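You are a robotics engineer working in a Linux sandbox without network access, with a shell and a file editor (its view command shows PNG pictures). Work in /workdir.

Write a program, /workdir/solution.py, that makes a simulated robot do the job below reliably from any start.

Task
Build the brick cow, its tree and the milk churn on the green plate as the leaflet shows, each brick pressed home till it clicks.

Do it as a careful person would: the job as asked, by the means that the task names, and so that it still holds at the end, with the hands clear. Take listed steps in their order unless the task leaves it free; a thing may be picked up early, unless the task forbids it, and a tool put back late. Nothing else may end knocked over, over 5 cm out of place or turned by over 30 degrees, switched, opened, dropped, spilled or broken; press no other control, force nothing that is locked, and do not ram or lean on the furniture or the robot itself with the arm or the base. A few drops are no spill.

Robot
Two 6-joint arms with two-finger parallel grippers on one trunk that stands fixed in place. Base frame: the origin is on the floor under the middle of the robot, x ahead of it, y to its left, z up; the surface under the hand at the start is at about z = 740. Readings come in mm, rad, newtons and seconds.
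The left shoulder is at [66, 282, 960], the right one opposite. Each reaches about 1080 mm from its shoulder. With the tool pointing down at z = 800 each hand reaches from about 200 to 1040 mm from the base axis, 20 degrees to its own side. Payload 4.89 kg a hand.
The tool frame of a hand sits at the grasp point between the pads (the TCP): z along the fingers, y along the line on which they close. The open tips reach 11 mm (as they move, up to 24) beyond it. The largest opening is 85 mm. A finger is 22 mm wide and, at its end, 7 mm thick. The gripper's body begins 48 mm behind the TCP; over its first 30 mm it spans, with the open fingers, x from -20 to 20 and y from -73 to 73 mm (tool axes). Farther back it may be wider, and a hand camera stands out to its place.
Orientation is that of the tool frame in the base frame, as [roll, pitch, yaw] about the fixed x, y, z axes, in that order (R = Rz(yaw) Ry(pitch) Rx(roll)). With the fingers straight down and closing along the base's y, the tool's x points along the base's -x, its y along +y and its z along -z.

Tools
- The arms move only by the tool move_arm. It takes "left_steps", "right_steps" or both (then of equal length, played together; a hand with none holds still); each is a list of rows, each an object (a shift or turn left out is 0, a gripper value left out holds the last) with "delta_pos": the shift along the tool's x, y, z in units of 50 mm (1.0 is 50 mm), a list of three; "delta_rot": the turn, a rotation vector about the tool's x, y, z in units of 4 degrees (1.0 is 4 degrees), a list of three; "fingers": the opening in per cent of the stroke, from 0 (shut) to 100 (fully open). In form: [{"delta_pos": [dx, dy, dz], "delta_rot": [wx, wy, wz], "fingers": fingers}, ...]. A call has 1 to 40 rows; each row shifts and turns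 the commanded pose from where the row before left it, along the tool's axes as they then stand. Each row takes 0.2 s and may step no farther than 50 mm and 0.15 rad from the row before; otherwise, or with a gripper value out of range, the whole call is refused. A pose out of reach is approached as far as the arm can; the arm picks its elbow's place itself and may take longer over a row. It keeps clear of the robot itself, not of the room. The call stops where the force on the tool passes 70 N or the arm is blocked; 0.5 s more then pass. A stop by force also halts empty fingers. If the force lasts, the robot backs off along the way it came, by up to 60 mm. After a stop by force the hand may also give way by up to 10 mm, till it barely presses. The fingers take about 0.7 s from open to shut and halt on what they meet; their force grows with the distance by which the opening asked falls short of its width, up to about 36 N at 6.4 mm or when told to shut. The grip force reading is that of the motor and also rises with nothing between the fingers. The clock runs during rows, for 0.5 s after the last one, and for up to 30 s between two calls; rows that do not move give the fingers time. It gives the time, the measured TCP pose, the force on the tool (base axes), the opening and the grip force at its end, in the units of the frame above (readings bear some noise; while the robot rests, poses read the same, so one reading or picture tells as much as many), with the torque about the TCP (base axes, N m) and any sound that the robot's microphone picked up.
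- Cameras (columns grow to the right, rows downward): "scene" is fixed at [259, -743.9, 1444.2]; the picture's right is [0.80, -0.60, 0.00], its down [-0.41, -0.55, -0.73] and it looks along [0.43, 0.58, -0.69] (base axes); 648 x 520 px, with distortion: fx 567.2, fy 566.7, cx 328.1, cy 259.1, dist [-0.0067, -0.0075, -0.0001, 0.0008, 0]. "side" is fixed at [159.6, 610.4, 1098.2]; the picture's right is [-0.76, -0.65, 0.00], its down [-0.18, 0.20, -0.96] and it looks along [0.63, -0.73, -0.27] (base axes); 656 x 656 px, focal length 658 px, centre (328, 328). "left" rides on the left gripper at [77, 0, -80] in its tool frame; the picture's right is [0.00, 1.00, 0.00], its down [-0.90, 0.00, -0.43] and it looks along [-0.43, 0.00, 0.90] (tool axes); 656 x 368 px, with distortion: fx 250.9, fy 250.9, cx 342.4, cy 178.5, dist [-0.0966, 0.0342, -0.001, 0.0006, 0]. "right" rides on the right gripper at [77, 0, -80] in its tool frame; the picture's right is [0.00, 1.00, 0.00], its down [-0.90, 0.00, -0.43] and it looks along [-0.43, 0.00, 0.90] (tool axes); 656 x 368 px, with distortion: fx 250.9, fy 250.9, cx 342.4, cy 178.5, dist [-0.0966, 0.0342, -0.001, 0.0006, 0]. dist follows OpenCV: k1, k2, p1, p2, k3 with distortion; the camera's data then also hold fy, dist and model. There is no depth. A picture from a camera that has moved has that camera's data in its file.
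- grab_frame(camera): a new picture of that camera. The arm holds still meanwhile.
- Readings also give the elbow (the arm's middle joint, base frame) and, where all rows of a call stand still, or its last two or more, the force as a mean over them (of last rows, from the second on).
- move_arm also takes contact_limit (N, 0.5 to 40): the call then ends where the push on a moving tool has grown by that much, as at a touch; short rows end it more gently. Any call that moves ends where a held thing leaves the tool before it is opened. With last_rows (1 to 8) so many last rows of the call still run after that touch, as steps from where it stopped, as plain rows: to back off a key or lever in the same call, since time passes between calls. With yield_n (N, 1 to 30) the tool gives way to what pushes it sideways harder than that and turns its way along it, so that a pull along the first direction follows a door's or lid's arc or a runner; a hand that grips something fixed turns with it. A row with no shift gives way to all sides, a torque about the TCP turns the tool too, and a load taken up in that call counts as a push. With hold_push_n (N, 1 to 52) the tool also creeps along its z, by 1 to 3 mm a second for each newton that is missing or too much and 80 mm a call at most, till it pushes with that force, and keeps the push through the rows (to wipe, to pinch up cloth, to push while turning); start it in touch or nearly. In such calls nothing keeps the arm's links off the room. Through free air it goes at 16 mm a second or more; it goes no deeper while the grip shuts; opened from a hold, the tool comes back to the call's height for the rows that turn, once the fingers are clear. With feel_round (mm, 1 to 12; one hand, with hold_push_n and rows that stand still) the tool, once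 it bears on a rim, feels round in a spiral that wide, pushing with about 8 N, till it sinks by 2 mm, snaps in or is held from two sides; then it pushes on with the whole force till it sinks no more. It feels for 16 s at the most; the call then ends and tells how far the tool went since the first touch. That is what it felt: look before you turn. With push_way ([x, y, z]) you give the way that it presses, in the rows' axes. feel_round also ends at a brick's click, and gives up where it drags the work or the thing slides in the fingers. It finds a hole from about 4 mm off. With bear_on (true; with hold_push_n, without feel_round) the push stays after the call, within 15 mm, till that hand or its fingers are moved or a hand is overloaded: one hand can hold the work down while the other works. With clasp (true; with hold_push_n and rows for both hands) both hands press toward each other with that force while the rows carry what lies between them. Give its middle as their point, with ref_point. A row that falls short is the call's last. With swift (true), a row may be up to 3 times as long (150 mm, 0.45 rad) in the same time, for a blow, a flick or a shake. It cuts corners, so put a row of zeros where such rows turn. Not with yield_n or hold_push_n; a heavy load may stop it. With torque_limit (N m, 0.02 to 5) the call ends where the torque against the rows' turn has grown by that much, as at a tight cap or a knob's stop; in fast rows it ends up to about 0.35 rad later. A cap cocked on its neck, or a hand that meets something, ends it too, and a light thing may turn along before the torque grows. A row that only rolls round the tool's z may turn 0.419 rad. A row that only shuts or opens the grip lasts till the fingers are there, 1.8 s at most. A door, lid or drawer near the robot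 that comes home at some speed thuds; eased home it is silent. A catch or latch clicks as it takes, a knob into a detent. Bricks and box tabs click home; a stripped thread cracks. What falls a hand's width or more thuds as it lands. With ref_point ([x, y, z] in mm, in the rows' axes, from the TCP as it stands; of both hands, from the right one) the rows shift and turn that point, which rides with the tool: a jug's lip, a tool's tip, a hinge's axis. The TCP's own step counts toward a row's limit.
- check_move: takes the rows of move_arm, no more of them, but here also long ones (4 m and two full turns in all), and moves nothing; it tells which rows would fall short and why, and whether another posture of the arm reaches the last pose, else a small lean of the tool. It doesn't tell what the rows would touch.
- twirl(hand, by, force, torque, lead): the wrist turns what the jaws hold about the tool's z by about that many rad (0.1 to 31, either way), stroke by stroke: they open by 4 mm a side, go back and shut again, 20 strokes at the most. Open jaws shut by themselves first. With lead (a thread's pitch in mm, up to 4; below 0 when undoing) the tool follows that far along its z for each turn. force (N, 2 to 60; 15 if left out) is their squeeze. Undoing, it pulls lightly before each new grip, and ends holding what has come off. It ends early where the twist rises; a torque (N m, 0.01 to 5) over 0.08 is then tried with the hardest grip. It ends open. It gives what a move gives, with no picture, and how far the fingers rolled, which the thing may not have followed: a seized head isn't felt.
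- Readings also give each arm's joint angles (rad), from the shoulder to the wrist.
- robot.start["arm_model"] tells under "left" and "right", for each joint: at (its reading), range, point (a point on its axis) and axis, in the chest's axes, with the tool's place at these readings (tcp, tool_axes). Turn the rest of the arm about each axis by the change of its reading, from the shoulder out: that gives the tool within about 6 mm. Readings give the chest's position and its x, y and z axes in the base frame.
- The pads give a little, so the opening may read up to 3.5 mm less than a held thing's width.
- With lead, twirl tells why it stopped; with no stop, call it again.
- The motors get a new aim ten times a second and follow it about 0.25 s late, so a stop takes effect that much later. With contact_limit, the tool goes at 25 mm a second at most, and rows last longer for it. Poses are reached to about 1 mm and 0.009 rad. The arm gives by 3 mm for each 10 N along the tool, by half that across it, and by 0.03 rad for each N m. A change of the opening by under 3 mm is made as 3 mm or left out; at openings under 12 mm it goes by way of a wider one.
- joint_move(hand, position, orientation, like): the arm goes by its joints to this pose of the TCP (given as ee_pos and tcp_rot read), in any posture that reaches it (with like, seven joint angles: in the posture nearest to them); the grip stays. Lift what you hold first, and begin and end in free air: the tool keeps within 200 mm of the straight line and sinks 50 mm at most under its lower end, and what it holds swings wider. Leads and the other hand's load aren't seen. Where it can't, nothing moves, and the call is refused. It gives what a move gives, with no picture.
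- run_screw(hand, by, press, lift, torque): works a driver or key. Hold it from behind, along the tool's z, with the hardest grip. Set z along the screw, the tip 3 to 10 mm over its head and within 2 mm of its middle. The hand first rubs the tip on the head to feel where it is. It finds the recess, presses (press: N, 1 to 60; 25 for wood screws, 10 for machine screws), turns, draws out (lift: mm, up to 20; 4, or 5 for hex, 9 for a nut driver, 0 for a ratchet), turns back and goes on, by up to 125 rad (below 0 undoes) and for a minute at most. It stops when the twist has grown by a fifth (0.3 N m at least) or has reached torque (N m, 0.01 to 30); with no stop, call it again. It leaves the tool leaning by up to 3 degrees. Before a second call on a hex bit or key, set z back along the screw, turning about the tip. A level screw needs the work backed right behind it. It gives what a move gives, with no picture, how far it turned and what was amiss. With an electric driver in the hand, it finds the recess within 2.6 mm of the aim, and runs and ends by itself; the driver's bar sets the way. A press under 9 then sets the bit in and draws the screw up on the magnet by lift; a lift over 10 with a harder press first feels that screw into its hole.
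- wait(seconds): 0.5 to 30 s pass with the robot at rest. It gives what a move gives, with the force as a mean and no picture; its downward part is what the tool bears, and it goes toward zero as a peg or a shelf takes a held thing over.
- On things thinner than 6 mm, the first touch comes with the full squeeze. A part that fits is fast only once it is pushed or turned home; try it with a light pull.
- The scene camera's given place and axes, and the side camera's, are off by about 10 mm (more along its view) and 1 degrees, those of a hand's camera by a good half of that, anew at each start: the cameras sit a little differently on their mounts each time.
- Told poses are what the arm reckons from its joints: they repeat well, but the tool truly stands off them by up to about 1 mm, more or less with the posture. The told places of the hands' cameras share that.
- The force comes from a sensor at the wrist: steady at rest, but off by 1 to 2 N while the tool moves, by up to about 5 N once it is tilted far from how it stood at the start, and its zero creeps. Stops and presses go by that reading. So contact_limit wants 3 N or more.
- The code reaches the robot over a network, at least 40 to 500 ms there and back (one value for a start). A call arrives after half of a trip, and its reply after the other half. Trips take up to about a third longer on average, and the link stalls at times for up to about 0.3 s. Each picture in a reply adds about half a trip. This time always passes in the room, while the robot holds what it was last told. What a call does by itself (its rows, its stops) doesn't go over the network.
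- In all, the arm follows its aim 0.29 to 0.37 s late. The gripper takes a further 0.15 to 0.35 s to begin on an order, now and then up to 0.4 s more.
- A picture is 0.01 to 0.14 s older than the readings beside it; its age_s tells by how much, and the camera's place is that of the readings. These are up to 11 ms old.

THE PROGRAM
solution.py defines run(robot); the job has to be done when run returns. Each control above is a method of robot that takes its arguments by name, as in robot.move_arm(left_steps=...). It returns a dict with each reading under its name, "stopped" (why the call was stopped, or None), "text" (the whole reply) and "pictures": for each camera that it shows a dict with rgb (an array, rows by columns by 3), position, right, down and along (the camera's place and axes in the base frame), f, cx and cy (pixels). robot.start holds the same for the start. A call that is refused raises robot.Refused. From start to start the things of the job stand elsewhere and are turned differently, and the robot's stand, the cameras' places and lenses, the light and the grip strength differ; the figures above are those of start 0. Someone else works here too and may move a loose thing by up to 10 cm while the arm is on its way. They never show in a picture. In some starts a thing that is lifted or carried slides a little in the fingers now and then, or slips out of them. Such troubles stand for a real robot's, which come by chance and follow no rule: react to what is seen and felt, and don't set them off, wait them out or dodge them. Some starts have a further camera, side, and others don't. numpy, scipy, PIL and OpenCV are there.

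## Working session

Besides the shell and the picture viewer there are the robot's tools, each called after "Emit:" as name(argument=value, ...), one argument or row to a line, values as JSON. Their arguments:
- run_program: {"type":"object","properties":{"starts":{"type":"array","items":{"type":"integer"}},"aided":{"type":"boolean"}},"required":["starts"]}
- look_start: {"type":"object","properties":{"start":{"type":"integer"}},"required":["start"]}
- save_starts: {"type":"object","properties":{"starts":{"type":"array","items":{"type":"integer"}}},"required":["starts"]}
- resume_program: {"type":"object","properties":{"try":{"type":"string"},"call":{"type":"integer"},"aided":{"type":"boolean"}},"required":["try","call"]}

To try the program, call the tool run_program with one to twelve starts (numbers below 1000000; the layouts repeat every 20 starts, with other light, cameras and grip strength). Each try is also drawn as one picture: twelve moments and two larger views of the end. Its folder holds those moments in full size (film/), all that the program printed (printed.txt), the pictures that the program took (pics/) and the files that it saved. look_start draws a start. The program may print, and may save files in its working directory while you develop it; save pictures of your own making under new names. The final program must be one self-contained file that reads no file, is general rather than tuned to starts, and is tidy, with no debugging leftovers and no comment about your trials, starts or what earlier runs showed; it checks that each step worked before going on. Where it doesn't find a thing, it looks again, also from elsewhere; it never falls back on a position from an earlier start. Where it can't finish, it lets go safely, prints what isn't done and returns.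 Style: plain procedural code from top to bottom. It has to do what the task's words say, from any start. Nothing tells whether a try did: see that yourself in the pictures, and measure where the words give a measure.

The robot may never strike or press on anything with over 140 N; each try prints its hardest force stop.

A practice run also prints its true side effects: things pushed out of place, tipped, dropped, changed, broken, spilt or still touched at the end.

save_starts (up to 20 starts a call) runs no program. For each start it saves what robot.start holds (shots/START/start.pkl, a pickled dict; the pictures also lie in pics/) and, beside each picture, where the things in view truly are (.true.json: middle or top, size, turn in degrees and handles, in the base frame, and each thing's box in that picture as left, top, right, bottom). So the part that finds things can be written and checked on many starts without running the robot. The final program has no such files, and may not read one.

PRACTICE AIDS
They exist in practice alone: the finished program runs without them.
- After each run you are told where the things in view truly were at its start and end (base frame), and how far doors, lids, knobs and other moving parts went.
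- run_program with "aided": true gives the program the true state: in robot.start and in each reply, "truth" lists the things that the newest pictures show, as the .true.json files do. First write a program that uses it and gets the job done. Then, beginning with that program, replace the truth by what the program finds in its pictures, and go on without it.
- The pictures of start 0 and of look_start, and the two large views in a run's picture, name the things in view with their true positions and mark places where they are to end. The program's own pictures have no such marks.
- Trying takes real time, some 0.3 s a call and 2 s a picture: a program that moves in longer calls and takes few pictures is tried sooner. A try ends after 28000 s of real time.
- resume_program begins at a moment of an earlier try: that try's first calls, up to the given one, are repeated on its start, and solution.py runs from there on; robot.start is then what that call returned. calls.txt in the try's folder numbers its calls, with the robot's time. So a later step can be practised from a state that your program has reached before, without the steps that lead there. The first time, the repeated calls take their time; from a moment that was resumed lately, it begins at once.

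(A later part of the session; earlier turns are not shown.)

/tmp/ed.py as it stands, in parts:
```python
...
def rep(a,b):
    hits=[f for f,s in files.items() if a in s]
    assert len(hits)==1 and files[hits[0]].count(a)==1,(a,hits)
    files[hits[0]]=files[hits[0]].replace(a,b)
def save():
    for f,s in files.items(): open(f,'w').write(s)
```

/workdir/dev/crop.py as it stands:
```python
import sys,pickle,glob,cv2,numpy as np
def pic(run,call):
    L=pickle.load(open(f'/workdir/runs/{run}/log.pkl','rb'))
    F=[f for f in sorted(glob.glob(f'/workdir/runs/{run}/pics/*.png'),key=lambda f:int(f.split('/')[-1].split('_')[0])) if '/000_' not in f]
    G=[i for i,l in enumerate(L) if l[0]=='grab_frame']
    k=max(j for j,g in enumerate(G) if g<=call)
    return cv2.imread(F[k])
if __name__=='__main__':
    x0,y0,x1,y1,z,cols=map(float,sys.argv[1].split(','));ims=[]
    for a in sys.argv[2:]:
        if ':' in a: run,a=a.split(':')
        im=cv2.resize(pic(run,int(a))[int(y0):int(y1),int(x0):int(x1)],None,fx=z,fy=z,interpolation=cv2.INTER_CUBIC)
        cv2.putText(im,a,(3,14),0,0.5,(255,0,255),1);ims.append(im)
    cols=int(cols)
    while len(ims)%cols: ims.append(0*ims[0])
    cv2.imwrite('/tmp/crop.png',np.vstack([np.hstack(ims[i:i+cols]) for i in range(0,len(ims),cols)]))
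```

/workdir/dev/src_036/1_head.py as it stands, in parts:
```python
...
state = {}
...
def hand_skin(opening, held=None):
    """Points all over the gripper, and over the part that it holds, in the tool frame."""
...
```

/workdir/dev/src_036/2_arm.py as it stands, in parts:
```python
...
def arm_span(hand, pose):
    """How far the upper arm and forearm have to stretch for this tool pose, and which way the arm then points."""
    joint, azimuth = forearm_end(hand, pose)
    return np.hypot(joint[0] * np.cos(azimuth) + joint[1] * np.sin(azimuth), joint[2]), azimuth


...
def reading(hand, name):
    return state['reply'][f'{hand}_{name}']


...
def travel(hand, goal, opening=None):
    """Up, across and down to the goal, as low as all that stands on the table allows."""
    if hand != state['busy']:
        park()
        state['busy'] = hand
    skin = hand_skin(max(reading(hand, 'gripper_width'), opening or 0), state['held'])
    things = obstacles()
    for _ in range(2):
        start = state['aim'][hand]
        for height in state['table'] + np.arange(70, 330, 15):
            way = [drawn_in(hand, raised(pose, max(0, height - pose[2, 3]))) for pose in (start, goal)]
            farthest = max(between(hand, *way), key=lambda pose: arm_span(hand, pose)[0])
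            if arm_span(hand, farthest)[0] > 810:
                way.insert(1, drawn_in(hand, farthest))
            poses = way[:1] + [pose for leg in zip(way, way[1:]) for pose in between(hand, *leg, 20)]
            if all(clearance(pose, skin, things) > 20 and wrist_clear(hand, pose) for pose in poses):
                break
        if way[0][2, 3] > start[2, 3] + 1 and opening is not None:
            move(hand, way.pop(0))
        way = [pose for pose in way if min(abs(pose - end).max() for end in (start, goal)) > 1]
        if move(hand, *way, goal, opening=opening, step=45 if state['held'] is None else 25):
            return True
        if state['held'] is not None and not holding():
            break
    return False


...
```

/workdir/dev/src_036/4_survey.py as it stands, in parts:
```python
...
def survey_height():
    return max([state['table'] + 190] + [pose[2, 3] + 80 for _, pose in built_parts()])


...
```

Emit:
run_program(
  starts=[261,266,272,277,283,288],
  aided=true,
)

```text
start 261: the program ran to its end; ended at 1672 s after 954 calls; force stops 0; side effects: none; picture: runs/037_start261/film.png
truly, at the start (base frame, mm): green base plate middle [757.0, -238.0, 745.0], turned -7.0 degrees; black two-by-two brick middle [842.0, 182.0, 752.0], turned 177.0 degrees; black two-by-two brick middle [734.0, -591.0, 752.0], turned -116.0 degrees; white two-by-two brick middle [608.0, -173.0, 752.0], turned 91.0 degrees; white two-by-two brick middle [547.0, 126.0, 752.0], turned -177.0 degrees; white two-by-six brick middle [687.0, 190.0, 752.0], turned -93.0 degrees; brown two-by-two brick middle [566.0, 208.0, 752.0], turned 122.0 degrees; white two-by-two brick middle [819.0, 80.0, 752.0], turned -118.0 degrees; brown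 two-by-three brick middle [541.0, -53.0, 752.0], turned -41.0 degrees; white two-by-four building plate middle [523.0, -156.0, 745.0], turned -87.0 degrees; red two-by-three brick middle [694.0, 41.0, 752.0], turned -20.0 degrees; white two-by-four brick middle [538.0, -470.0, 752.0], turned -89.0 degrees; brown two-by-four brick middle [616.0, 381.0, 752.0], turned -73.0 degrees; pink two-by-two sloped brick middle [516.0, -379.0, 752.0], turned -148.0 degrees; yellow round brick middle [717.0, -347.0, 752.0], turned 152.0 degrees; yellow round brick middle [683.0, -365.0, 752.0], turned 88.0 degrees
truly, at the end (base frame, mm): green base plate middle [766.0, -245.0, 745.0], turned -7.0 degrees; black two-by-two brick middle [786.0, -215.0, 758.0], turned 172.0 degrees; black two-by-two brick middle [849.0, -224.0, 758.0], turned -97.0 degrees; white two-by-two brick middle [849.0, -224.0, 777.0], turned 83.0 degrees; white two-by-two brick middle [786.0, -216.0, 777.0], turned 173.0 degrees; white two-by-six brick middle [818.0, -220.0, 797.0], turned 173.0 degrees; brown two-by-two brick middle [849.0, -224.0, 816.0], turned 83.0 degrees; white two-by-two brick middle [818.0, -220.0, 816.0], turned 173.0 degrees; brown two-by-three brick middle [778.0, -215.0, 817.0], turned -7.0 degrees; white two-by-four building plate middle [834.0, -222.0, 829.0], turned 173.0 degrees; red two-by-three brick middle [778.0, -217.0, 836.0], turned -7.0 degrees; white two-by-four brick middle [770.0, -217.0, 855.0], turned -7.0 degrees; brown two-by-four brick middle [785.0, -220.0, 874.0], turned 83.0 degrees; pink two-by-two sloped brick middle [669.0, -67.0, 752.0], turned -69.0 degrees; yellow round brick middle [808.0, -242.0, 759.0], turned -179.0 degrees; yellow round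 brick middle [688.0, 3.0, 752.0], turned -124.0 degrees
pink slope/64/[0 0 0]; yellow round/65/[0 0 0]; yellow round/65/[0 0 0]; pink slope/64/[0 0 0]; yellow round/FAIL/[-8  9  0]
Not done: a joint that has not clicked home
calls 955 real s 931

start 266: the program ran to its end; ended at 1629 s after 1033 calls; force stops 0; side effects: none; picture: runs/037_start266/film.png
truly, at the start (base frame, mm): green base plate middle [580.0, -152.0, 745.0], turned -89.0 degrees; black two-by-two brick middle [603.0, 363.0, 752.0], turned 40.0 degrees; black two-by-two brick middle [688.0, -230.0, 752.0], turned 75.0 degrees; white two-by-two brick middle [423.0, -235.0, 752.0], turned -179.0 degrees; white two-by-two brick middle [577.0, 49.0, 752.0], turned -60.0 degrees; white two-by-six brick middle [667.0, 229.0, 752.0], turned 3.0 degrees; brown two-by-two brick middle [603.0, -15.0, 752.0], turned -138.0 degrees; white two-by-two brick middle [503.0, 214.0, 752.0], turned -2.0 degrees; brown two-by-three brick middle [505.0, 116.0, 752.0], turned 12.0 degrees; white two-by-four building plate middle [456.0, 320.0, 745.0], turned -83.0 degrees; red two-by-three brick middle [502.0, -14.0, 752.0], turned -98.0 degrees; white two-by-four brick middle [471.0, -382.0, 752.0], turned 27.0 degrees; brown two-by-four brick middle [417.0, -69.0, 752.0], turned -85.0 degrees; pink two-by-two sloped brick middle [512.0, -535.0, 752.0], turned 122.0 degrees; yellow round brick middle [683.0, -316.0, 752.0], turned 174.0 degrees; yellow round brick middle [429.0, -137.0, 752.0], turned 32.0 degrees
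truly, at the end (base frame, mm): green base plate middle [574.0, -169.0, 745.0], turned -88.0 degrees; black two-by-two brick middle [606.0, -184.0, 758.0], turned 2.0 degrees; black two-by-two brick middle [608.0, -248.0, 758.0], turned 92.0 degrees; white two-by-two brick middle [607.0, -216.0, 816.0], turned -88.0 degrees; white two-by-two brick middle [606.0, -184.0, 777.0], turned 2.0 degrees; white two-by-six brick middle [607.0, -216.0, 797.0], turned -88.0 degrees; brown two-by-two brick middle [608.0, -248.0, 816.0], turned -88.0 degrees; white two-by-two brick middle [608.0, -248.0, 777.0], turned 2.0 degrees; brown two-by-three brick middle [606.0, -176.0, 816.0], turned 92.0 degrees; white two-by-four building plate middle [608.0, -232.0, 829.0], turned -88.0 degrees; red two-by-three brick middle [606.0, -176.0, 835.0], turned -88.0 degrees; white two-by-four brick middle [606.0, -168.0, 854.0], turned 92.0 degrees; brown two-by-four brick middle [607.0, -184.0, 873.0], turned -178.0 degrees; pink two-by-two sloped brick middle [606.0, -152.0, 873.0], turned 92.0 degrees; yellow round brick middle [432.0, -193.0, 752.0], turned 100.0 degrees; yellow round brick middle [429.0, -137.0, 752.0], turned 32.0 degrees
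yellow round/110/[-11   0   0]; yellow round/102/[0 0 0]; brown round/65/[0 0 0]; yellow round/159/[-6  6  1]; yellow round/65/[0 0 0]
The cow, the tree and the churn are built.
calls 1034 real s 855

start 272: the program ran to its end; ended at 1369 s after 861 calls; force stops 0; side effects: none; picture: runs/037_start272/film.png
truly, at the start (base frame, mm): green base plate middle [688.0, -80.0, 745.0], turned -89.0 degrees; black two-by-two brick middle [769.0, 397.0, 752.0], turned 104.0 degrees; black two-by-two brick middle [503.0, -387.0, 752.0], turned -20.0 degrees; white two-by-two brick middle [527.0, -20.0, 752.0], turned -143.0 degrees; white two-by-two brick middle [498.0, 266.0, 752.0], turned -115.0 degrees; white two-by-six brick middle [587.0, 309.0, 752.0], turned -135.0 degrees; brown two-by-two brick middle [565.0, 190.0, 752.0], turned 11.0 degrees; white two-by-two brick middle [751.0, 139.0, 752.0], turned 79.0 degrees; brown two-by-three brick middle [651.0, 172.0, 752.0], turned -46.0 degrees; white two-by-four building plate middle [553.0, 109.0, 745.0], turned 66.0 degrees; red two-by-three brick middle [682.0, 73.0, 752.0], turned -68.0 degrees; white two-by-four brick middle [612.0, -440.0, 752.0], turned 171.0 degrees; brown two-by-four brick middle [502.0, 450.0, 752.0], turned -85.0 degrees; pink two-by-two sloped brick middle [523.0, -309.0, 752.0], turned 172.0 degrees; yellow round brick middle [617.0, -260.0, 752.0], turned 50.0 degrees; yellow round brick middle [661.0, -253.0, 752.0], turned 142.0 degrees
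truly, at the end (base frame, mm): green base plate middle [690.0, -82.0, 745.0], turned -90.0 degrees; black two-by-two brick middle [722.0, -98.0, 758.0], turned 90.0 degrees; black two-by-two brick middle [722.0, -162.0, 758.0], turned -90.0 degrees; white two-by-two brick middle [722.0, -98.0, 777.0], turned -90.0 degrees; white two-by-two brick middle [722.0, -130.0, 816.0], turned -90.0 degrees; white two-by-six brick middle [722.0, -130.0, 797.0], turned 90.0 degrees; brown two-by-two brick middle [722.0, -162.0, 816.0], turned 0.0 degrees; white two-by-two brick middle [722.0, -162.0, 777.0], turned 90.0 degrees; brown two-by-three brick middle [722.0, -90.0, 816.0], turned 90.0 degrees; white two-by-four building plate middle [722.0, -146.0, 829.0], turned 90.0 degrees; red two-by-three brick middle [722.0, -90.0, 835.0], turned -90.0 degrees; white two-by-four brick middle [722.0, -82.0, 854.0], turned -90.0 degrees; brown two-by-four brick middle [722.0, -98.0, 873.0], turned -180.0 degrees; pink two-by-two sloped brick middle [539.0, -21.0, 752.0], turned -93.0 degrees; yellow round brick middle [617.0, -260.0, 752.0], turned 50.0 degrees; yellow round brick middle [662.0, 87.0, 752.0], turned -115.0 degrees
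pink slope/63/[-1  1  0]; yellow round/63/[ 1 -1  0]; pink slope/63/[-1  0  0]; pink slope/62/[0 0 0]; pink slope/62/[ 0 -1  0]
The cow, the tree and the churn are built.
calls 862 real s 705

start 277: the program ran to its end; ended at 1172 s after 792 calls; force stops 0; side effects: none; picture: runs/037_start277/film.png
truly, at the start (base frame, mm): green base plate middle [552.0, -174.0, 745.0], turned -4.0 degrees; black two-by-two brick middle [644.0, 246.0, 752.0], turned -4.0 degrees; black two-by-two brick middle [540.0, -425.0, 752.0], turned -29.0 degrees; white two-by-two brick middle [478.0, -455.0, 752.0], turned 96.0 degrees; white two-by-two brick middle [554.0, -52.0, 752.0], turned -163.0 degrees; white two-by-six brick middle [429.0, 128.0, 752.0], turned -90.0 degrees; brown two-by-two brick middle [646.0, 90.0, 752.0], turned 152.0 degrees; white two-by-two brick middle [550.0, 10.0, 752.0], turned -149.0 degrees; brown two-by-three brick middle [473.0, 32.0, 752.0], turned -113.0 degrees; white two-by-four building plate middle [497.0, 214.0, 745.0], turned -8.0 degrees; red two-by-three brick middle [651.0, 4.0, 752.0], turned -178.0 degrees; white two-by-four brick middle [648.0, -306.0, 752.0], turned 159.0 degrees; brown two-by-four brick middle [569.0, 100.0, 752.0], turned 58.0 degrees; pink two-by-two sloped brick middle [598.0, -662.0, 752.0], turned 155.0 degrees; yellow round brick middle [514.0, -287.0, 752.0], turned -56.0 degrees; yellow round brick middle [707.0, -482.0, 752.0], turned 137.0 degrees
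truly, at the end (base frame, mm): green base plate middle [552.0, -173.0, 745.0], turned -4.0 degrees; black two-by-two brick middle [570.0, -142.0, 758.0], turned -4.0 degrees; black two-by-two brick middle [634.0, -146.0, 758.0], turned -4.0 degrees; white two-by-two brick middle [602.0, -144.0, 816.0], turned 86.0 degrees; white two-by-two brick middle [570.0, -142.0, 777.0], turned -93.0 degrees; white two-by-six brick middle [602.0, -144.0, 797.0], turned -3.0 degrees; brown two-by-two brick middle [634.0, -146.0, 816.0], turned 176.0 degrees; white two-by-two brick middle [634.0, -146.0, 777.0], turned -93.0 degrees; brown two-by-three brick middle [562.0, -142.0, 816.0], turned 176.0 degrees; white two-by-four building plate middle [618.0, -145.0, 829.0], turned -4.0 degrees; red two-by-three brick middle [562.0, -142.0, 835.0], turned 176.0 degrees; white two-by-four brick middle [554.0, -141.0, 854.0], turned 176.0 degrees; brown two-by-four brick middle [570.0, -142.0, 873.0], turned 86.0 degrees; pink two-by-two sloped brick middle [540.0, 10.0, 752.0], turned -104.0 degrees; yellow round brick middle [591.0, -45.0, 752.0], turned 56.0 degrees; yellow round brick middle [707.0, -482.0, 752.0], turned 137.0 degrees
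pink slope/138/[0 0 0]; pink slope/63/[0 0 0]; yellow round/65/[0 0 0]; pink slope/65/[0 0 0]; pink slope/63/[0 0 0]
The cow, the tree and the churn are built.
calls 793 real s 637

start 283: the program ran to its end; ended at 1469 s after 776 calls; force stops 0; side effects: none; picture: runs/037_start283/film.png
truly, at the start (base frame, mm): green base plate middle [762.0, -158.0, 745.0], turned -93.0 degrees; black two-by-two brick middle [646.0, -135.0, 752.0], turned -118.0 degrees; black two-by-two brick middle [642.0, -304.0, 752.0], turned 130.0 degrees; white two-by-two brick middle [878.0, -377.0, 752.0], turned 23.0 degrees; white two-by-two brick middle [816.0, 83.0, 752.0], turned -141.0 degrees; white two-by-six brick middle [871.0, 302.0, 752.0], turned -167.0 degrees; brown two-by-two brick middle [892.0, 137.0, 752.0], turned 177.0 degrees; white two-by-two brick middle [922.0, 47.0, 752.0], turned -25.0 degrees; brown two-by-three brick middle [635.0, 47.0, 752.0], turned 73.0 degrees; white two-by-four building plate middle [631.0, 157.0, 745.0], turned -54.0 degrees; red two-by-three brick middle [731.0, 14.0, 752.0], turned -2.0 degrees; white two-by-four brick middle [828.0, -577.0, 752.0], turned 51.0 degrees; brown two-by-four brick middle [734.0, 316.0, 752.0], turned 74.0 degrees; pink two-by-two sloped brick middle [625.0, -230.0, 752.0], turned 80.0 degrees; yellow round brick middle [891.0, -326.0, 752.0], turned -152.0 degrees; yellow round brick middle [731.0, -575.0, 752.0], turned 155.0 degrees
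truly, at the end (base frame, mm): green base plate middle [765.0, -161.0, 745.0], turned -94.0 degrees; black two-by-two brick middle [796.0, -179.0, 758.0], turned -94.0 degrees; black two-by-two brick middle [792.0, -243.0, 758.0], turned 86.0 degrees; white two-by-two brick middle [792.0, -243.0, 777.0], turned -4.0 degrees; white two-by-two brick middle [796.0, -179.0, 777.0], turned 176.0 degrees; white two-by-six brick middle [794.0, -211.0, 797.0], turned -94.0 degrees; brown two-by-two brick middle [792.0, -243.0, 816.0], turned 176.0 degrees; white two-by-two brick middle [794.0, -211.0, 816.0], turned -4.0 degrees; brown two-by-three brick middle [797.0, -171.0, 816.0], turned 86.0 degrees; white two-by-four building plate middle [793.0, -227.0, 829.0], turned -94.0 degrees; red two-by-three brick middle [797.0, -171.0, 835.0], turned 86.0 degrees; white two-by-four brick middle [798.0, -163.0, 854.0], turned 86.0 degrees; brown two-by-four brick middle [797.0, -179.0, 873.0], turned -4.0 degrees; pink two-by-two sloped brick middle [768.0, 36.0, 752.0], turned -142.0 degrees; yellow round brick middle [607.0, -189.0, 752.0], turned -141.0 degrees; yellow round brick middle [833.0, -350.0, 752.0], turned 174.0 degrees
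pink slope/64/[-1  0  0]; pink slope/64/[0 0 0]; pink slope/76/[0 0 0]; yellow round/63/[-1  0  0]; yellow round/63/[0 0 0]
The cow, the tree and the churn are built.
calls 777 real s 716

start 288: the program ran to its end; ended at 1107 s after 644 calls; force stops 0; side effects: none; picture: runs/037_start288/film.png
truly, at the start (base frame, mm): green base plate middle [708.0, -101.0, 745.0], turned -89.0 degrees; black two-by-two brick middle [590.0, -64.0, 752.0], turned -22.0 degrees; black two-by-two brick middle [713.0, -523.0, 752.0], turned -150.0 degrees; white two-by-two brick middle [819.0, -261.0, 752.0], turned -73.0 degrees; white two-by-two brick middle [901.0, 234.0, 752.0], turned 46.0 degrees; white two-by-six brick middle [840.0, -131.0, 752.0], turned -116.0 degrees; brown two-by-two brick middle [834.0, 16.0, 752.0], turned -17.0 degrees; white two-by-two brick middle [696.0, 253.0, 752.0], turned -92.0 degrees; brown two-by-three brick middle [613.0, 328.0, 752.0], turned -170.0 degrees; white two-by-four building plate middle [853.0, 95.0, 745.0], turned 103.0 degrees; red two-by-three brick middle [697.0, 82.0, 752.0], turned 6.0 degrees; white two-by-four brick middle [615.0, -462.0, 752.0], turned 29.0 degrees; brown two-by-four brick middle [628.0, 153.0, 752.0], turned -81.0 degrees; pink two-by-two sloped brick middle [844.0, -386.0, 752.0], turned 28.0 degrees; yellow round brick middle [727.0, -262.0, 752.0], turned -174.0 degrees; yellow round brick middle [814.0, -207.0, 752.0], turned 150.0 degrees
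truly, at the end (base frame, mm): green base plate middle [709.0, -99.0, 745.0], turned -89.0 degrees; black two-by-two brick middle [676.0, -84.0, 758.0], turned 1.0 degrees; black two-by-two brick middle [675.0, -20.0, 758.0], turned -88.0 degrees; white two-by-two brick middle [675.0, -20.0, 777.0], turned -88.0 degrees; white two-by-two brick middle [676.0, -52.0, 816.0], turned 2.0 degrees; white two-by-six brick middle [676.0, -52.0, 797.0], turned -89.0 degrees; brown two-by-two brick middle [675.0, -20.0, 816.0], turned 1.0 degrees; white two-by-two brick middle [676.0, -84.0, 777.0], turned -89.0 degrees; brown two-by-three brick middle [677.0, -92.0, 816.0], turned 91.0 degrees; white two-by-four building plate middle [675.0, -36.0, 829.0], turned 92.0 degrees; red two-by-three brick middle [677.0, -92.0, 835.0], turned -89.0 degrees; white two-by-four brick middle [677.0, -100.0, 854.0], turned 91.0 degrees; brown two-by-four brick middle [677.0, -84.0, 873.0], turned -179.0 degrees; pink two-by-two sloped brick middle [859.0, -118.0, 752.0], turned -88.0 degrees; yellow round brick middle [727.0, -262.0, 752.0], turned -174.0 degrees; yellow round brick middle [814.0, -207.0, 752.0], turned 150.0 degrees
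noplace; pink slope/62/[0 0 0]; pink slope/63/[-1  0  0]; brown round/63/[ 0 -1  0]; pink slope/62/[0 2 1]
The cow, the tree and the churn are built.
calls 645 real s 582
```

```bash
cd /workdir && cat dev/tr.sh; grep -n "DROP\|RESULT" runs/037_start261/trace.txt; awk '/DROP 4/{f=1} f' runs/037_start261/trace.txt | grep -v "reply\b.*None None" | cut -c1-200 | head -90
```

```text
#!/bin/bash
awk -F'|' -v a=$2 -v b=$3 '$1+0>=a && $1+0<=b && NF>1' /workdir/runs/$1/trace.txt | sed 's/the force on the tool changed.*/touch/; s/(the readings.*//; s/; the commanded.*//' | cut -c1-150
205:398|654 *DROP 0 pink slope (35.533440671265815, -46.17785527329259)
220:464|760 *RESULT pink slope missing [] calls 64 plate moved [0.26 -0.32 0.25]
223:472|781 *DROP 1 yellow round (-52.60059087707305, np.float64(-66.32261791507284))
238:539|887 *RESULT yellow round missing [] calls 65 plate moved [0.00 0.00 0.26]
241:547|906 *DROP 2 yellow round (-17.49095055579601, np.float64(-67.34609990700329))
256:614|1013 *RESULT yellow round missing [] calls 65 plate moved [0.00 0.00 -0.03]
259:622|1029 *DROP 3 pink slope (31.65376689622319, -40.4150230234294)
274:688|1136 *RESULT pink slope missing [] calls 64 plate moved [0.00 0.00 -0.05]
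277:696|1154 *DROP 4 yellow round (-43.47416874386373, np.float64(4.376003271145578))
318:953|1666 *RESULT yellow round missing ['yellow round'] calls 255 plate moved [-8.22 9.02 0.23]
696|1154 *DROP 4 yellow round (-43.47416874386373, np.float64(4.376003271145578))
698|1158 *search [808.40 -308.10]
710|1171 stock 0 7 of 8 ['yellow round']
710|1171 *voted yellow round [800.00 -237.00 758.97] 2.00
722|1194 *lying yellow round [800.00 -237.00 758.97] 4.39 misfit 2.67 centre [799.16 -238.34 763.20] up [0.02 0.02 1.00] x [1.00 -0.09 -0.02]
722|1194 righting slack 1.20 back 13
722|1194 *righting right width 15.78 approach [0.19 0.46 -0.87] release [0.19 0.46 -0.87] up [0.02 0.02 1.00] at [705.40 -356.76 739.22]
725|1205 reached [-0.16 0.35 0.50 0.03 0.02 0.10]
742|1227 *plate found [759.00 -235.00 738.97 0.00 0.00 172.47]
754|1240 stock 1 7 of 8 ['yellow round']
754|1240 *voted yellow round [804.00 -230.00 742.97] 1.39
766|1264 *lying yellow round [800.00 -230.00 754.97] 3.11 misfit 1.92 centre [800.90 -233.82 760.80] up [0.27 -0.13 0.95] x [0.68 0.72 -0.09]
766|1264 righting slack 10 back 12
766|1264 *righting right width 20.42 approach [0.00 0.71 -0.71] release [0.00 0.50 -0.87] up [0.27 0.12 0.96] at [697.40 -357.53 741.29]
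767|1285 reply pop None
769|1289 reply None stopped in row 11 (right hand): the force on the tool changed by as much as
769|1289 reached [1.33 0.91 -7.77 0.21 0.03 -0.01]
785|1309 *plate found [765.00 -245.00 738.97 0.00 0.00 172.89]
797|1322 stock 0 7 of 8 ['yellow round']
797|1322 *voted yellow round [808.00 -238.00 750.97] 1.34
809|1344 *lying yellow round [808.00 -242.00 754.97] 3.16 misfit 1.32 centre [807.62 -241.54 759.63] up [0.20 0.04 0.98] x [0.98 0.07 -0.20]
809|1344 *no righting plan
821|1389 *plate found [765.00 -245.00 738.97 0.00 0.00 172.78]
833|1402 stock 1 7 of 8 ['yellow round']
833|1402 *voted yellow round [808.00 -238.00 746.97] 1.37
845|1425 *lying yellow round [808.00 -238.00 754.97] 3.19 misfit 1.47 centre [807.67 -241.45 759.91] up [0.21 0.05 0.98] x [0.53 0.84 -0.16]
845|1425 *no righting plan
857|1470 *plate found [765.00 -245.00 738.97 0.00 0.00 172.71]
869|1483 stock 1 7 of 8 ['yellow round']
869|1483 *voted yellow round [811.00 -235.00 742.97] 1.49
881|1505 *lying yellow round [807.00 -239.00 754.97] 3.31 misfit 1.88 centre [807.61 -241.25 759.97] up [0.22 0.08 0.97] x [0.54 0.82 -0.18]
881|1505 *no righting plan
893|1550 *plate found [765.00 -245.00 738.97 0.00 0.00 172.74]
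905|1564 stock 1 7 of 8 ['yellow round']
905|1564 *voted yellow round [808.00 -238.00 750.97] 1.40
917|1586 *lying yellow round [808.00 -238.00 754.97] 3.20 misfit 1.57 centre [807.60 -241.66 760.02] up [0.20 0.04 0.98] x [0.98 0.07 -0.20]
917|1586 *no righting plan
929|1631 *plate found [765.00 -245.00 738.97 0.00 0.00 172.89]
941|1644 stock 1 7 of 8 ['yellow round']
941|1644 *voted yellow round [812.00 -234.00 742.97] 1.42
953|1666 *lying yellow round [808.00 -242.00 758.97] 3.27 misfit 1.44 centre [807.69 -241.70 760.11] up [0.21 0.05 0.98] x [0.56 0.82 -0.16]
953|1666 *RESULT yellow round missing ['yellow round'] calls 255 plate moved [-8.22 9.02 0.23]
```

```bash
cd /workdir && awk '/DROP 0/{f=1} /RESULT/{if(f)exit} f' runs/037_start266/trace.txt | cut -c1-200 | head -40; echo; awk '/DROP 3/{f=1} /RESULT/{if(f)exit} f' runs/037_start266/trace.txt | cut -c1-200 | head -60; cat dev/calls.py
```

```text
487|734 *DROP 0 yellow round (30.217499612708075, -25.12865313618832)
489|738 *search [594.70 -50.70]
502|753 stock 0 6 of 7 ['yellow round']
502|753 *voted yellow round [612.00 -110.00 755.46] 3.33
514|773 *lying yellow round [612.00 -110.00 755.46] 6.64 misfit 2.93 centre [612.15 -109.57 756.60] up [0.03 0.87 -0.50] x [0.10 0.49 0.86]
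514|773 righting slack 10 back 12
514|773 *righting right width 15.75 approach [-0.03 -0.71 -0.71] release [-0.49 0.51 -0.71] up [-0.34 0.36 0.87] at [670.34 20.14 743.40]
518|802 reached [-0.20 0.12 0.11 0.17 -0.08 -0.14]
535|823 *plate found [580.00 -164.00 739.46 0.00 0.00 90.01]
547|834 stock 0 6 of 7 ['yellow round']
547|834 *voted yellow round [612.00 -126.00 755.46] 2.07
559|854 *lying yellow round [612.00 -126.00 755.46] 4.94 misfit 2.78 centre [612.11 -125.40 756.79] up [-0.01 0.98 0.17] x [0.06 -0.17 0.98]
559|854 righting slack 1.20 back 12
559|854 *righting right width 15.72 approach [0.01 -0.71 -0.71] release [-0.36 0.35 -0.87] up [-0.06 0.06 1.00] at [610.57 19.01 740.15]
563|868 reached [-0.77 -0.57 -0.19 -0.23 -0.14 -0.09]
564|870 pinched 15.70
567|872 plate stays 6451 0.89
568|873 draw out [-0.15 17.68 24.68] 10 plain 10
571|885 reply None stopped in row 13 (right hand): the force on the tool changed by as much as
571|885 set down [0.06 0.22 -0.32 -0.07 -0.14 -0.16] [-0.60 2.10 -1.60]
587|904 *plate found [580.00 -164.00 739.46 0.00 0.00 90.01]
599|916 stock 1 7 of 7 []

795|1251 *DROP 3 yellow round (27.720825359527346, -31.531786124577128)
797|1254 *search [644.80 -66.30]
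810|1269 stock 0 6 of 7 ['yellow round']
810|1269 *voted yellow round [618.00 -126.00 755.46] 2.03
822|1289 *lying yellow round [618.00 -126.00 755.46] 4.66 misfit 6.89 centre [615.46 -127.34 758.20] up [-0.79 -0.59 0.16] x [0.12 0.10 0.99]
822|1289 righting slack 1.20 back 10
822|1289 *righting left width 23.70 approach [0.19 -0.48 -0.86] release [0.30 -0.40 -0.87] up [-0.80 -0.60 0.00] at [577.26 6.80 747.28]
826|1305 reached [-0.25 0.33 0.27 -0.11 -0.40 0.20]
827|1307 pinched 24.30
830|1309 plate stays 5461 0.95
831|1310 draw out [24.75 24.75 13.00] 10 plain 1.04
832|1312 reply None stopped in row 7 (left hand): the held thing left the tool; the commanded p
848|1333 *plate found [580.00 -164.00 739.46 0.00 0.00 90.01]
860|1345 stock 0 6 of 7 ['yellow round']
860|1345 *voted yellow round [624.00 -118.00 755.46] 2.00
872|1366 *lying yellow round [624.00 -118.00 755.46] 5.40 misfit 2.51 centre [624.30 -116.22 757.19] up [0.83 0.47 -0.28] x [-0.48 0.88 0.05]
872|1366 righting slack 1.20 back 8
872|1366 *righting left width 15.72 approach [-0.43 -0.25 -0.87] release [0.61 0.35 -0.71] up [0.45 0.26 0.86] at [569.52 15.42 743.54]
876|1382 reached [0.24 -0.47 -0.12 -0.25 -0.02 0.22]
893|1410 *plate found [574.00 -170.00 739.46 0.00 0.00 91.34]
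905|1422 stock 0 6 of 7 ['yellow round']
905|1422 *voted yellow round [620.00 -122.00 751.46] 2.01
917|1443 *lying yellow round [616.00 -122.00 755.46] 5.47 misfit 2.74 centre [617.60 -121.20 757.43] up [0.83 0.36 -0.43] x [-0.40 0.91 -0.00]
917|1443 righting slack 1.20 back 10
917|1443 *righting right width 15.62 approach [-0.65 -0.28 -0.71] release [0.65 0.28 -0.71] up [0.39 0.17 0.90] at [572.28 15.40 742.82]
921|1456 reached [0.19 0.15 0.09 -0.15 -0.02 -0.06]
922|1457 pinched 14.70
925|1459 plate stays 6091 0.89
926|1460 draw out [16.18 7.11 24.68] 10 plain 10
929|1472 reply None stopped in row 13 (right hand): the force on the tool changed by as much as
929|1472 set down [-0.77 0.34 -1.18 0.06 -0.38 0.02] [2.30 2.70 0.40]
944|1488 *plate found [574.00 -170.00 739.46 0.00 0.00 91.48]
956|1502 stock 1 7 of 7 []
import sys,pickle,numpy as np
from scipy.spatial.transform import Rotation as R
np.set_printoptions(precision=1,suppress=True,linewidth=220)
run,a,b=sys.argv[1],int(sys.argv[2]),int(sys.argv[3])
L=pickle.load(open(f'/workdir/runs/{run}/log.pkl','rb'))
for i in range(a,b+1):
    n,kw,r=L[i]
    if n!='move_arm': print(i,n);continue
    h=[k for k in kw if k.endswith('_steps')][0][:-6]
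    M=R.from_euler('xyz',r[h+'_tcp_rot']).as_matrix()
    print(i,h,len(kw[h+'_steps']),'pos',np.array(r[h+'_ee_pos']),'z',np.round(M[:,2],2).tolist(),'F',np.array(r[h+'_wrist_force']),'T',np.round(r[h+'_torque'],2).tolist(),'w',r[h+'_gripper_width'],r.get('heard') or '',(r['stopped'] or '')[:60])
```

```bash
cd /workdir && python3 dev/calls.py 037_start261 720 772 | grep -v grab; python3 dev/crop.py 0,0,656,368,1,3 037_start261:712 037_start261:714 037_start261:716 037_start261:718 037_start261:720 037_start261:722 2>&1 | tail -3; ls runs/037_start261/pics | sed -n 1,5p
```

```text
721 right 10 pos [ 800.2 -227.5  913.9] z [-0.35, -0.45, -0.82] F [ 1.2  0.6 -0.3] T [-0.1, 0.13, -0.11] w 85.2  
723 right 12 pos [ 784.4 -272.9  877.9] z [0.19, 0.46, -0.87] F [ 0.1 -0.3  0. ] T [0.03, -0.03, 0.04] w 26.8  
724 right 3 pos [ 784.9 -272.9  827.4] z [0.19, 0.46, -0.87] F [0.2 0.2 0. ] T [-0.04, -0.01, 0.03] w 26.8  
725 right 11 pos [ 793.9 -251.9  787.9] z [0.19, 0.46, -0.87] F [ 0.2 -0.7 -0.1] T [0.09, -0.02, 0.06] w 26.8  
726 right 1 pos [ 794.1 -252.1  789.5] z [0.19, 0.46, -0.87] F [ 0.3 -1.1  3. ] T [0.07, -0.04, 0.03] w 0.0  
727 right 1 pos [ 793.8 -252.   788.4] z [0.19, 0.46, -0.87] F [ 0.  -0.2  0. ] T [0.02, -0.03, 0.02] w 26.8  
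728 right 6 pos [ 784.5 -273.   827.6] z [0.19, 0.46, -0.86] F [ 0.1 -0.7 -0.3] T [0.11, -0.03, 0.03] w 26.8  
729 right 3 pos [ 784.4 -272.7  877.6] z [0.19, 0.46, -0.87] F [ 0.5 -0.1  0. ] T [0.01, 0.02, 0.06] w 26.8  
730 right 2 pos [ 784.5 -272.8  898.7] z [0.19, 0.46, -0.87] F [ 0.  -0.1 -0.4] T [0.03, -0.06, 0.01] w 26.8  
731 right 17 pos [ 688.9 -315.1  940.7] z [0.0, -0.0, -1.0] F [0.4 0.4 0. ] T [-0.04, 0.05, -0.02] w 85.2  
733 right 4 pos [ 797.6 -315.2  940.3] z [0.0, -0.0, -1.0] F [ 0.1  0.  -0.2] T [0.0, 0.0, -0.02] w 85.2  
735 right 4 pos [ 880.  -314.6  940.6] z [0.29, 0.0, -0.96] F [ 0.5 -0.7 -0.2] T [0.11, 0.03, 0.02] w 85.2  
737 right 5 pos [ 879.9 -154.8  940.2] z [0.29, -0.0, -0.96] F [ 0.4 -0.4  0.4] T [0.09, 0.04, 0.0] w 85.2  
739 right 4 pos [ 797.8 -154.9  941.1] z [-0.0, -0.0, -1.0] F [ 0.5 -0.2  0.6] T [0.03, 0.05, -0.03] w 85.2  
741 right 4 pos [ 687.4 -155.5  939.8] z [0.0, -0.0, -1.0] F [0.4 0.1 0.4] T [-0.01, 0.03, -0.02] w 85.2  
743 right 5 pos [ 730.2 -318.9  940.4] z [-0.0, 0.0, -1.0] F [-0.2 -0.5  0.4] T [0.08, -0.05, -0.02] w 85.2  
745 right 4 pos [ 838.5 -318.3  940. ] z [-0.0, 0.0, -1.0] F [-0.2 -0.7  0.2] T [0.11, -0.05, -0.01] w 85.2  
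747 right 4 pos [ 879.8 -318.1  941.6] z [0.3, 0.0, -0.95] F [ 0.6 -0.2 -0.2] T [0.05, 0.05, -0.02] w 85.2  
749 right 5 pos [ 880.1 -158.2  940.6] z [0.3, -0.0, -0.95] F [ 0.7 -1.   0.9] T [0.16, 0.08, 0.02] w 85.2  
751 right 4 pos [ 838.6 -157.9  940.9] z [0.0, -0.0, -1.0] F [ 0.3 -0.1  0.4] T [0.01, 0.03, -0.01] w 85.2  
753 right 4 pos [ 728.7 -158.3  940.7] z [0.0, -0.0, -1.0] F [ 0.4 -0.2 -0.4] T [0.04, 0.02, -0.01] w 85.2  
755 right 7 pos [ 841.1 -227.7  871.3] z [0.0, 0.0, -1.0] F [0.4 0.  0. ] T [0.0, 0.04, -0.02] w 85.2  
757 right 23 pos [ 814.2 -239.4  898.4] z [-0.41, 0.39, -0.82] F [-0.3  0.5 -0.2] T [-0.1, -0.03, 0.03] w 85.2  
759 right 14 pos [ 799.8 -242.3  908.3] z [0.19, 0.53, -0.83] F [-0.2 -0.8  0. ] T [0.09, -0.07, 0.04] w 85.2  
761 right 10 pos [ 790.2 -231.   908.6] z [0.57, 0.04, -0.82] F [ 1.4 -0.4  0.7] T [0.1, 0.16, 0.03] w 85.2  
763 right 10 pos [ 797.5 -218.1  908.3] z [0.27, -0.5, -0.83] F [ 0.9 -0.6  0.3] T [0.13, 0.08, -0.11] w 85.2  
765 right 10 pos [ 800.3 -221.4  907.9] z [-0.34, -0.45, -0.82] F [-0.1  0.8  0.3] T [-0.11, -0.03, -0.03] w 85.2  
767 right 15 pos [ 800.5 -285.4  861.8] z [-0.0, 0.71, -0.71] F [0.1 0.4 0. ] T [-0.08, -0.02, 0.04] w 31.2 pop 
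768 right 3 pos [ 800.6 -285.4  811.8] z [-0.0, 0.71, -0.71] F [-0.5  0.2  0. ] T [-0.07, -0.09, -0.02] w 31.2  
769 right 11 pos [ 801.2 -257.9  786.6] z [-0.0, 0.71, -0.71] F [-0.1  0.  -0.4] T [-0.02, -0.04, 0.0] w 31.2  stopped in row 11 (right hand): the force on the tool change
770 right 1 pos [ 801.2 -258.   786.9] z [-0.0, 0.71, -0.71] F [-0.1  0.2 -0.6] T [0.0, -0.04, 0.0] w 31.2  
771 right 5 pos [ 800.2 -285.9  812.4] z [-0.0, 0.71, -0.71] F [-0.2 -0.1 -0.2] T [-0.01, -0.06, 0.0] w 31.2  
772 right 3 pos [ 799.9 -285.3  862.8] z [0.0, 0.71, -0.71] F [-0.2  0.1 -1.1] T [0.06, -0.03, -0.01] w 31.2  
000_left.json
000_left.png
000_right.json
000_right.png
000_scene.json
```

```bash
cd /workdir && cat dev/ed.py; grep -n "travel(" src/*.py | cut -c1-170
```

```text
import glob
files={f:open(f).read() for f in sorted(glob.glob('/workdir/src/*.py'))}
def rep(a,b):
    hits=[f for f,s in files.items() if a in s]
    assert len(hits)==1 and files[hits[0]].count(a)==1,(a,hits)
    files[hits[0]]=files[hits[0]].replace(a,b)
def save():
    for f,s in files.items(): open(f,'w').write(s)
src/2_arm.py:110:def travel(hand, goal, opening=None):
src/2_arm.py:140:        travel(hand, stance(500, 540 * SIDE[hand], 1000))
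src/4_survey.py:15:            if travel(hand, drawn_in(hand, stance(x - abs(shift), y + 2 * shift, survey_height(), 0, tilt))):
src/4_survey.py:33:        if clearance(pose, hand_skin(85), []) > 10 and travel(hand, pose, 85):
src/4_survey.py:47:        if pose is not None and arm_span(hand, pose)[0] > 200 and travel(hand, pose):
src/6_act.py:22:    if not travel(hand, next(good, drawn_in(hand, raised(pose, 160))), opening):
src/6_act.py:155:    if not (travel(hand, drawn_in(hand, raised(pose, 45))) and holding()):
src/6_act.py:299:    if there is not None and travel(hand, there):
src/6_act.py:302:    if not travel(hand, raised(pose, 28)):
src/6_act.py:367:    if not (travel(hand, seat_viewpoint(seat, studs)) and holding()):
src/7_fallen.py:272:    if travel(hand, above, opening) and move(hand, near):
src/8_main.py:79:    travel('right', home)
```

```bash
cd /workdir && python3 - <<'E'
import sys; sys.path.insert(0,'dev')
from ed import *
rep("    skin = hand_skin(max(reading(hand, 'gripper_width'), opening or 0), state['held'])\n",
    "    openings = [reading(hand, 'gripper_width')] + [opening] * (opening is not None)\n"
    "    skin = np.vstack([hand_skin(one, state['held']) for one in openings])\n")
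rep("survey_height(), 0, tilt))):","survey_height(), 0, tilt)), 85):")
rep("arm_span(hand, pose)[0] > 200 and travel(hand, pose):","arm_span(hand, pose)[0] > 200 and travel(hand, pose, 85):")
save()
E
sed -n 108,136p src/2_arm.py; ./build.sh dev
```

```text
def travel(hand, goal, opening=None):
    """Up, across and down to the goal, as low as all that stands on the table allows."""
    if hand != state['busy']:
        park()
        state['busy'] = hand
    openings = [reading(hand, 'gripper_width')] + [opening] * (opening is not None)
    skin = np.vstack([hand_skin(one, state['held']) for one in openings])
    things = obstacles()
    for _ in range(2):
        start = state['aim'][hand]
        for height in state['table'] + np.arange(70, 330, 15):
            way = [drawn_in(hand, raised(pose, max(0, height - pose[2, 3]))) for pose in (start, goal)]
            farthest = max(between(hand, *way), key=lambda pose: arm_span(hand, pose)[0])
            if arm_span(hand, farthest)[0] > 810:
                way.insert(1, drawn_in(hand, farthest))
            poses = way[:1] + [pose for leg in zip(way, way[1:]) for pose in between(hand, *leg, 20)]
            if all(clearance(pose, skin, things) > 20 and wrist_clear(hand, pose) for pose in poses):
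                break
        if way[0][2, 3] > start[2, 3] + 1 and opening is not None:
            move(hand, way.pop(0))
        way = [pose for pose in way if min(abs(pose - end).max() for end in (start, goal)) > 1]
        if move(hand, *way, goal, opening=opening, step=45 if state['held'] is None else 25):
            return True
        if state['held'] is not None and not holding():
            break
    return False

1926 solution.py
```

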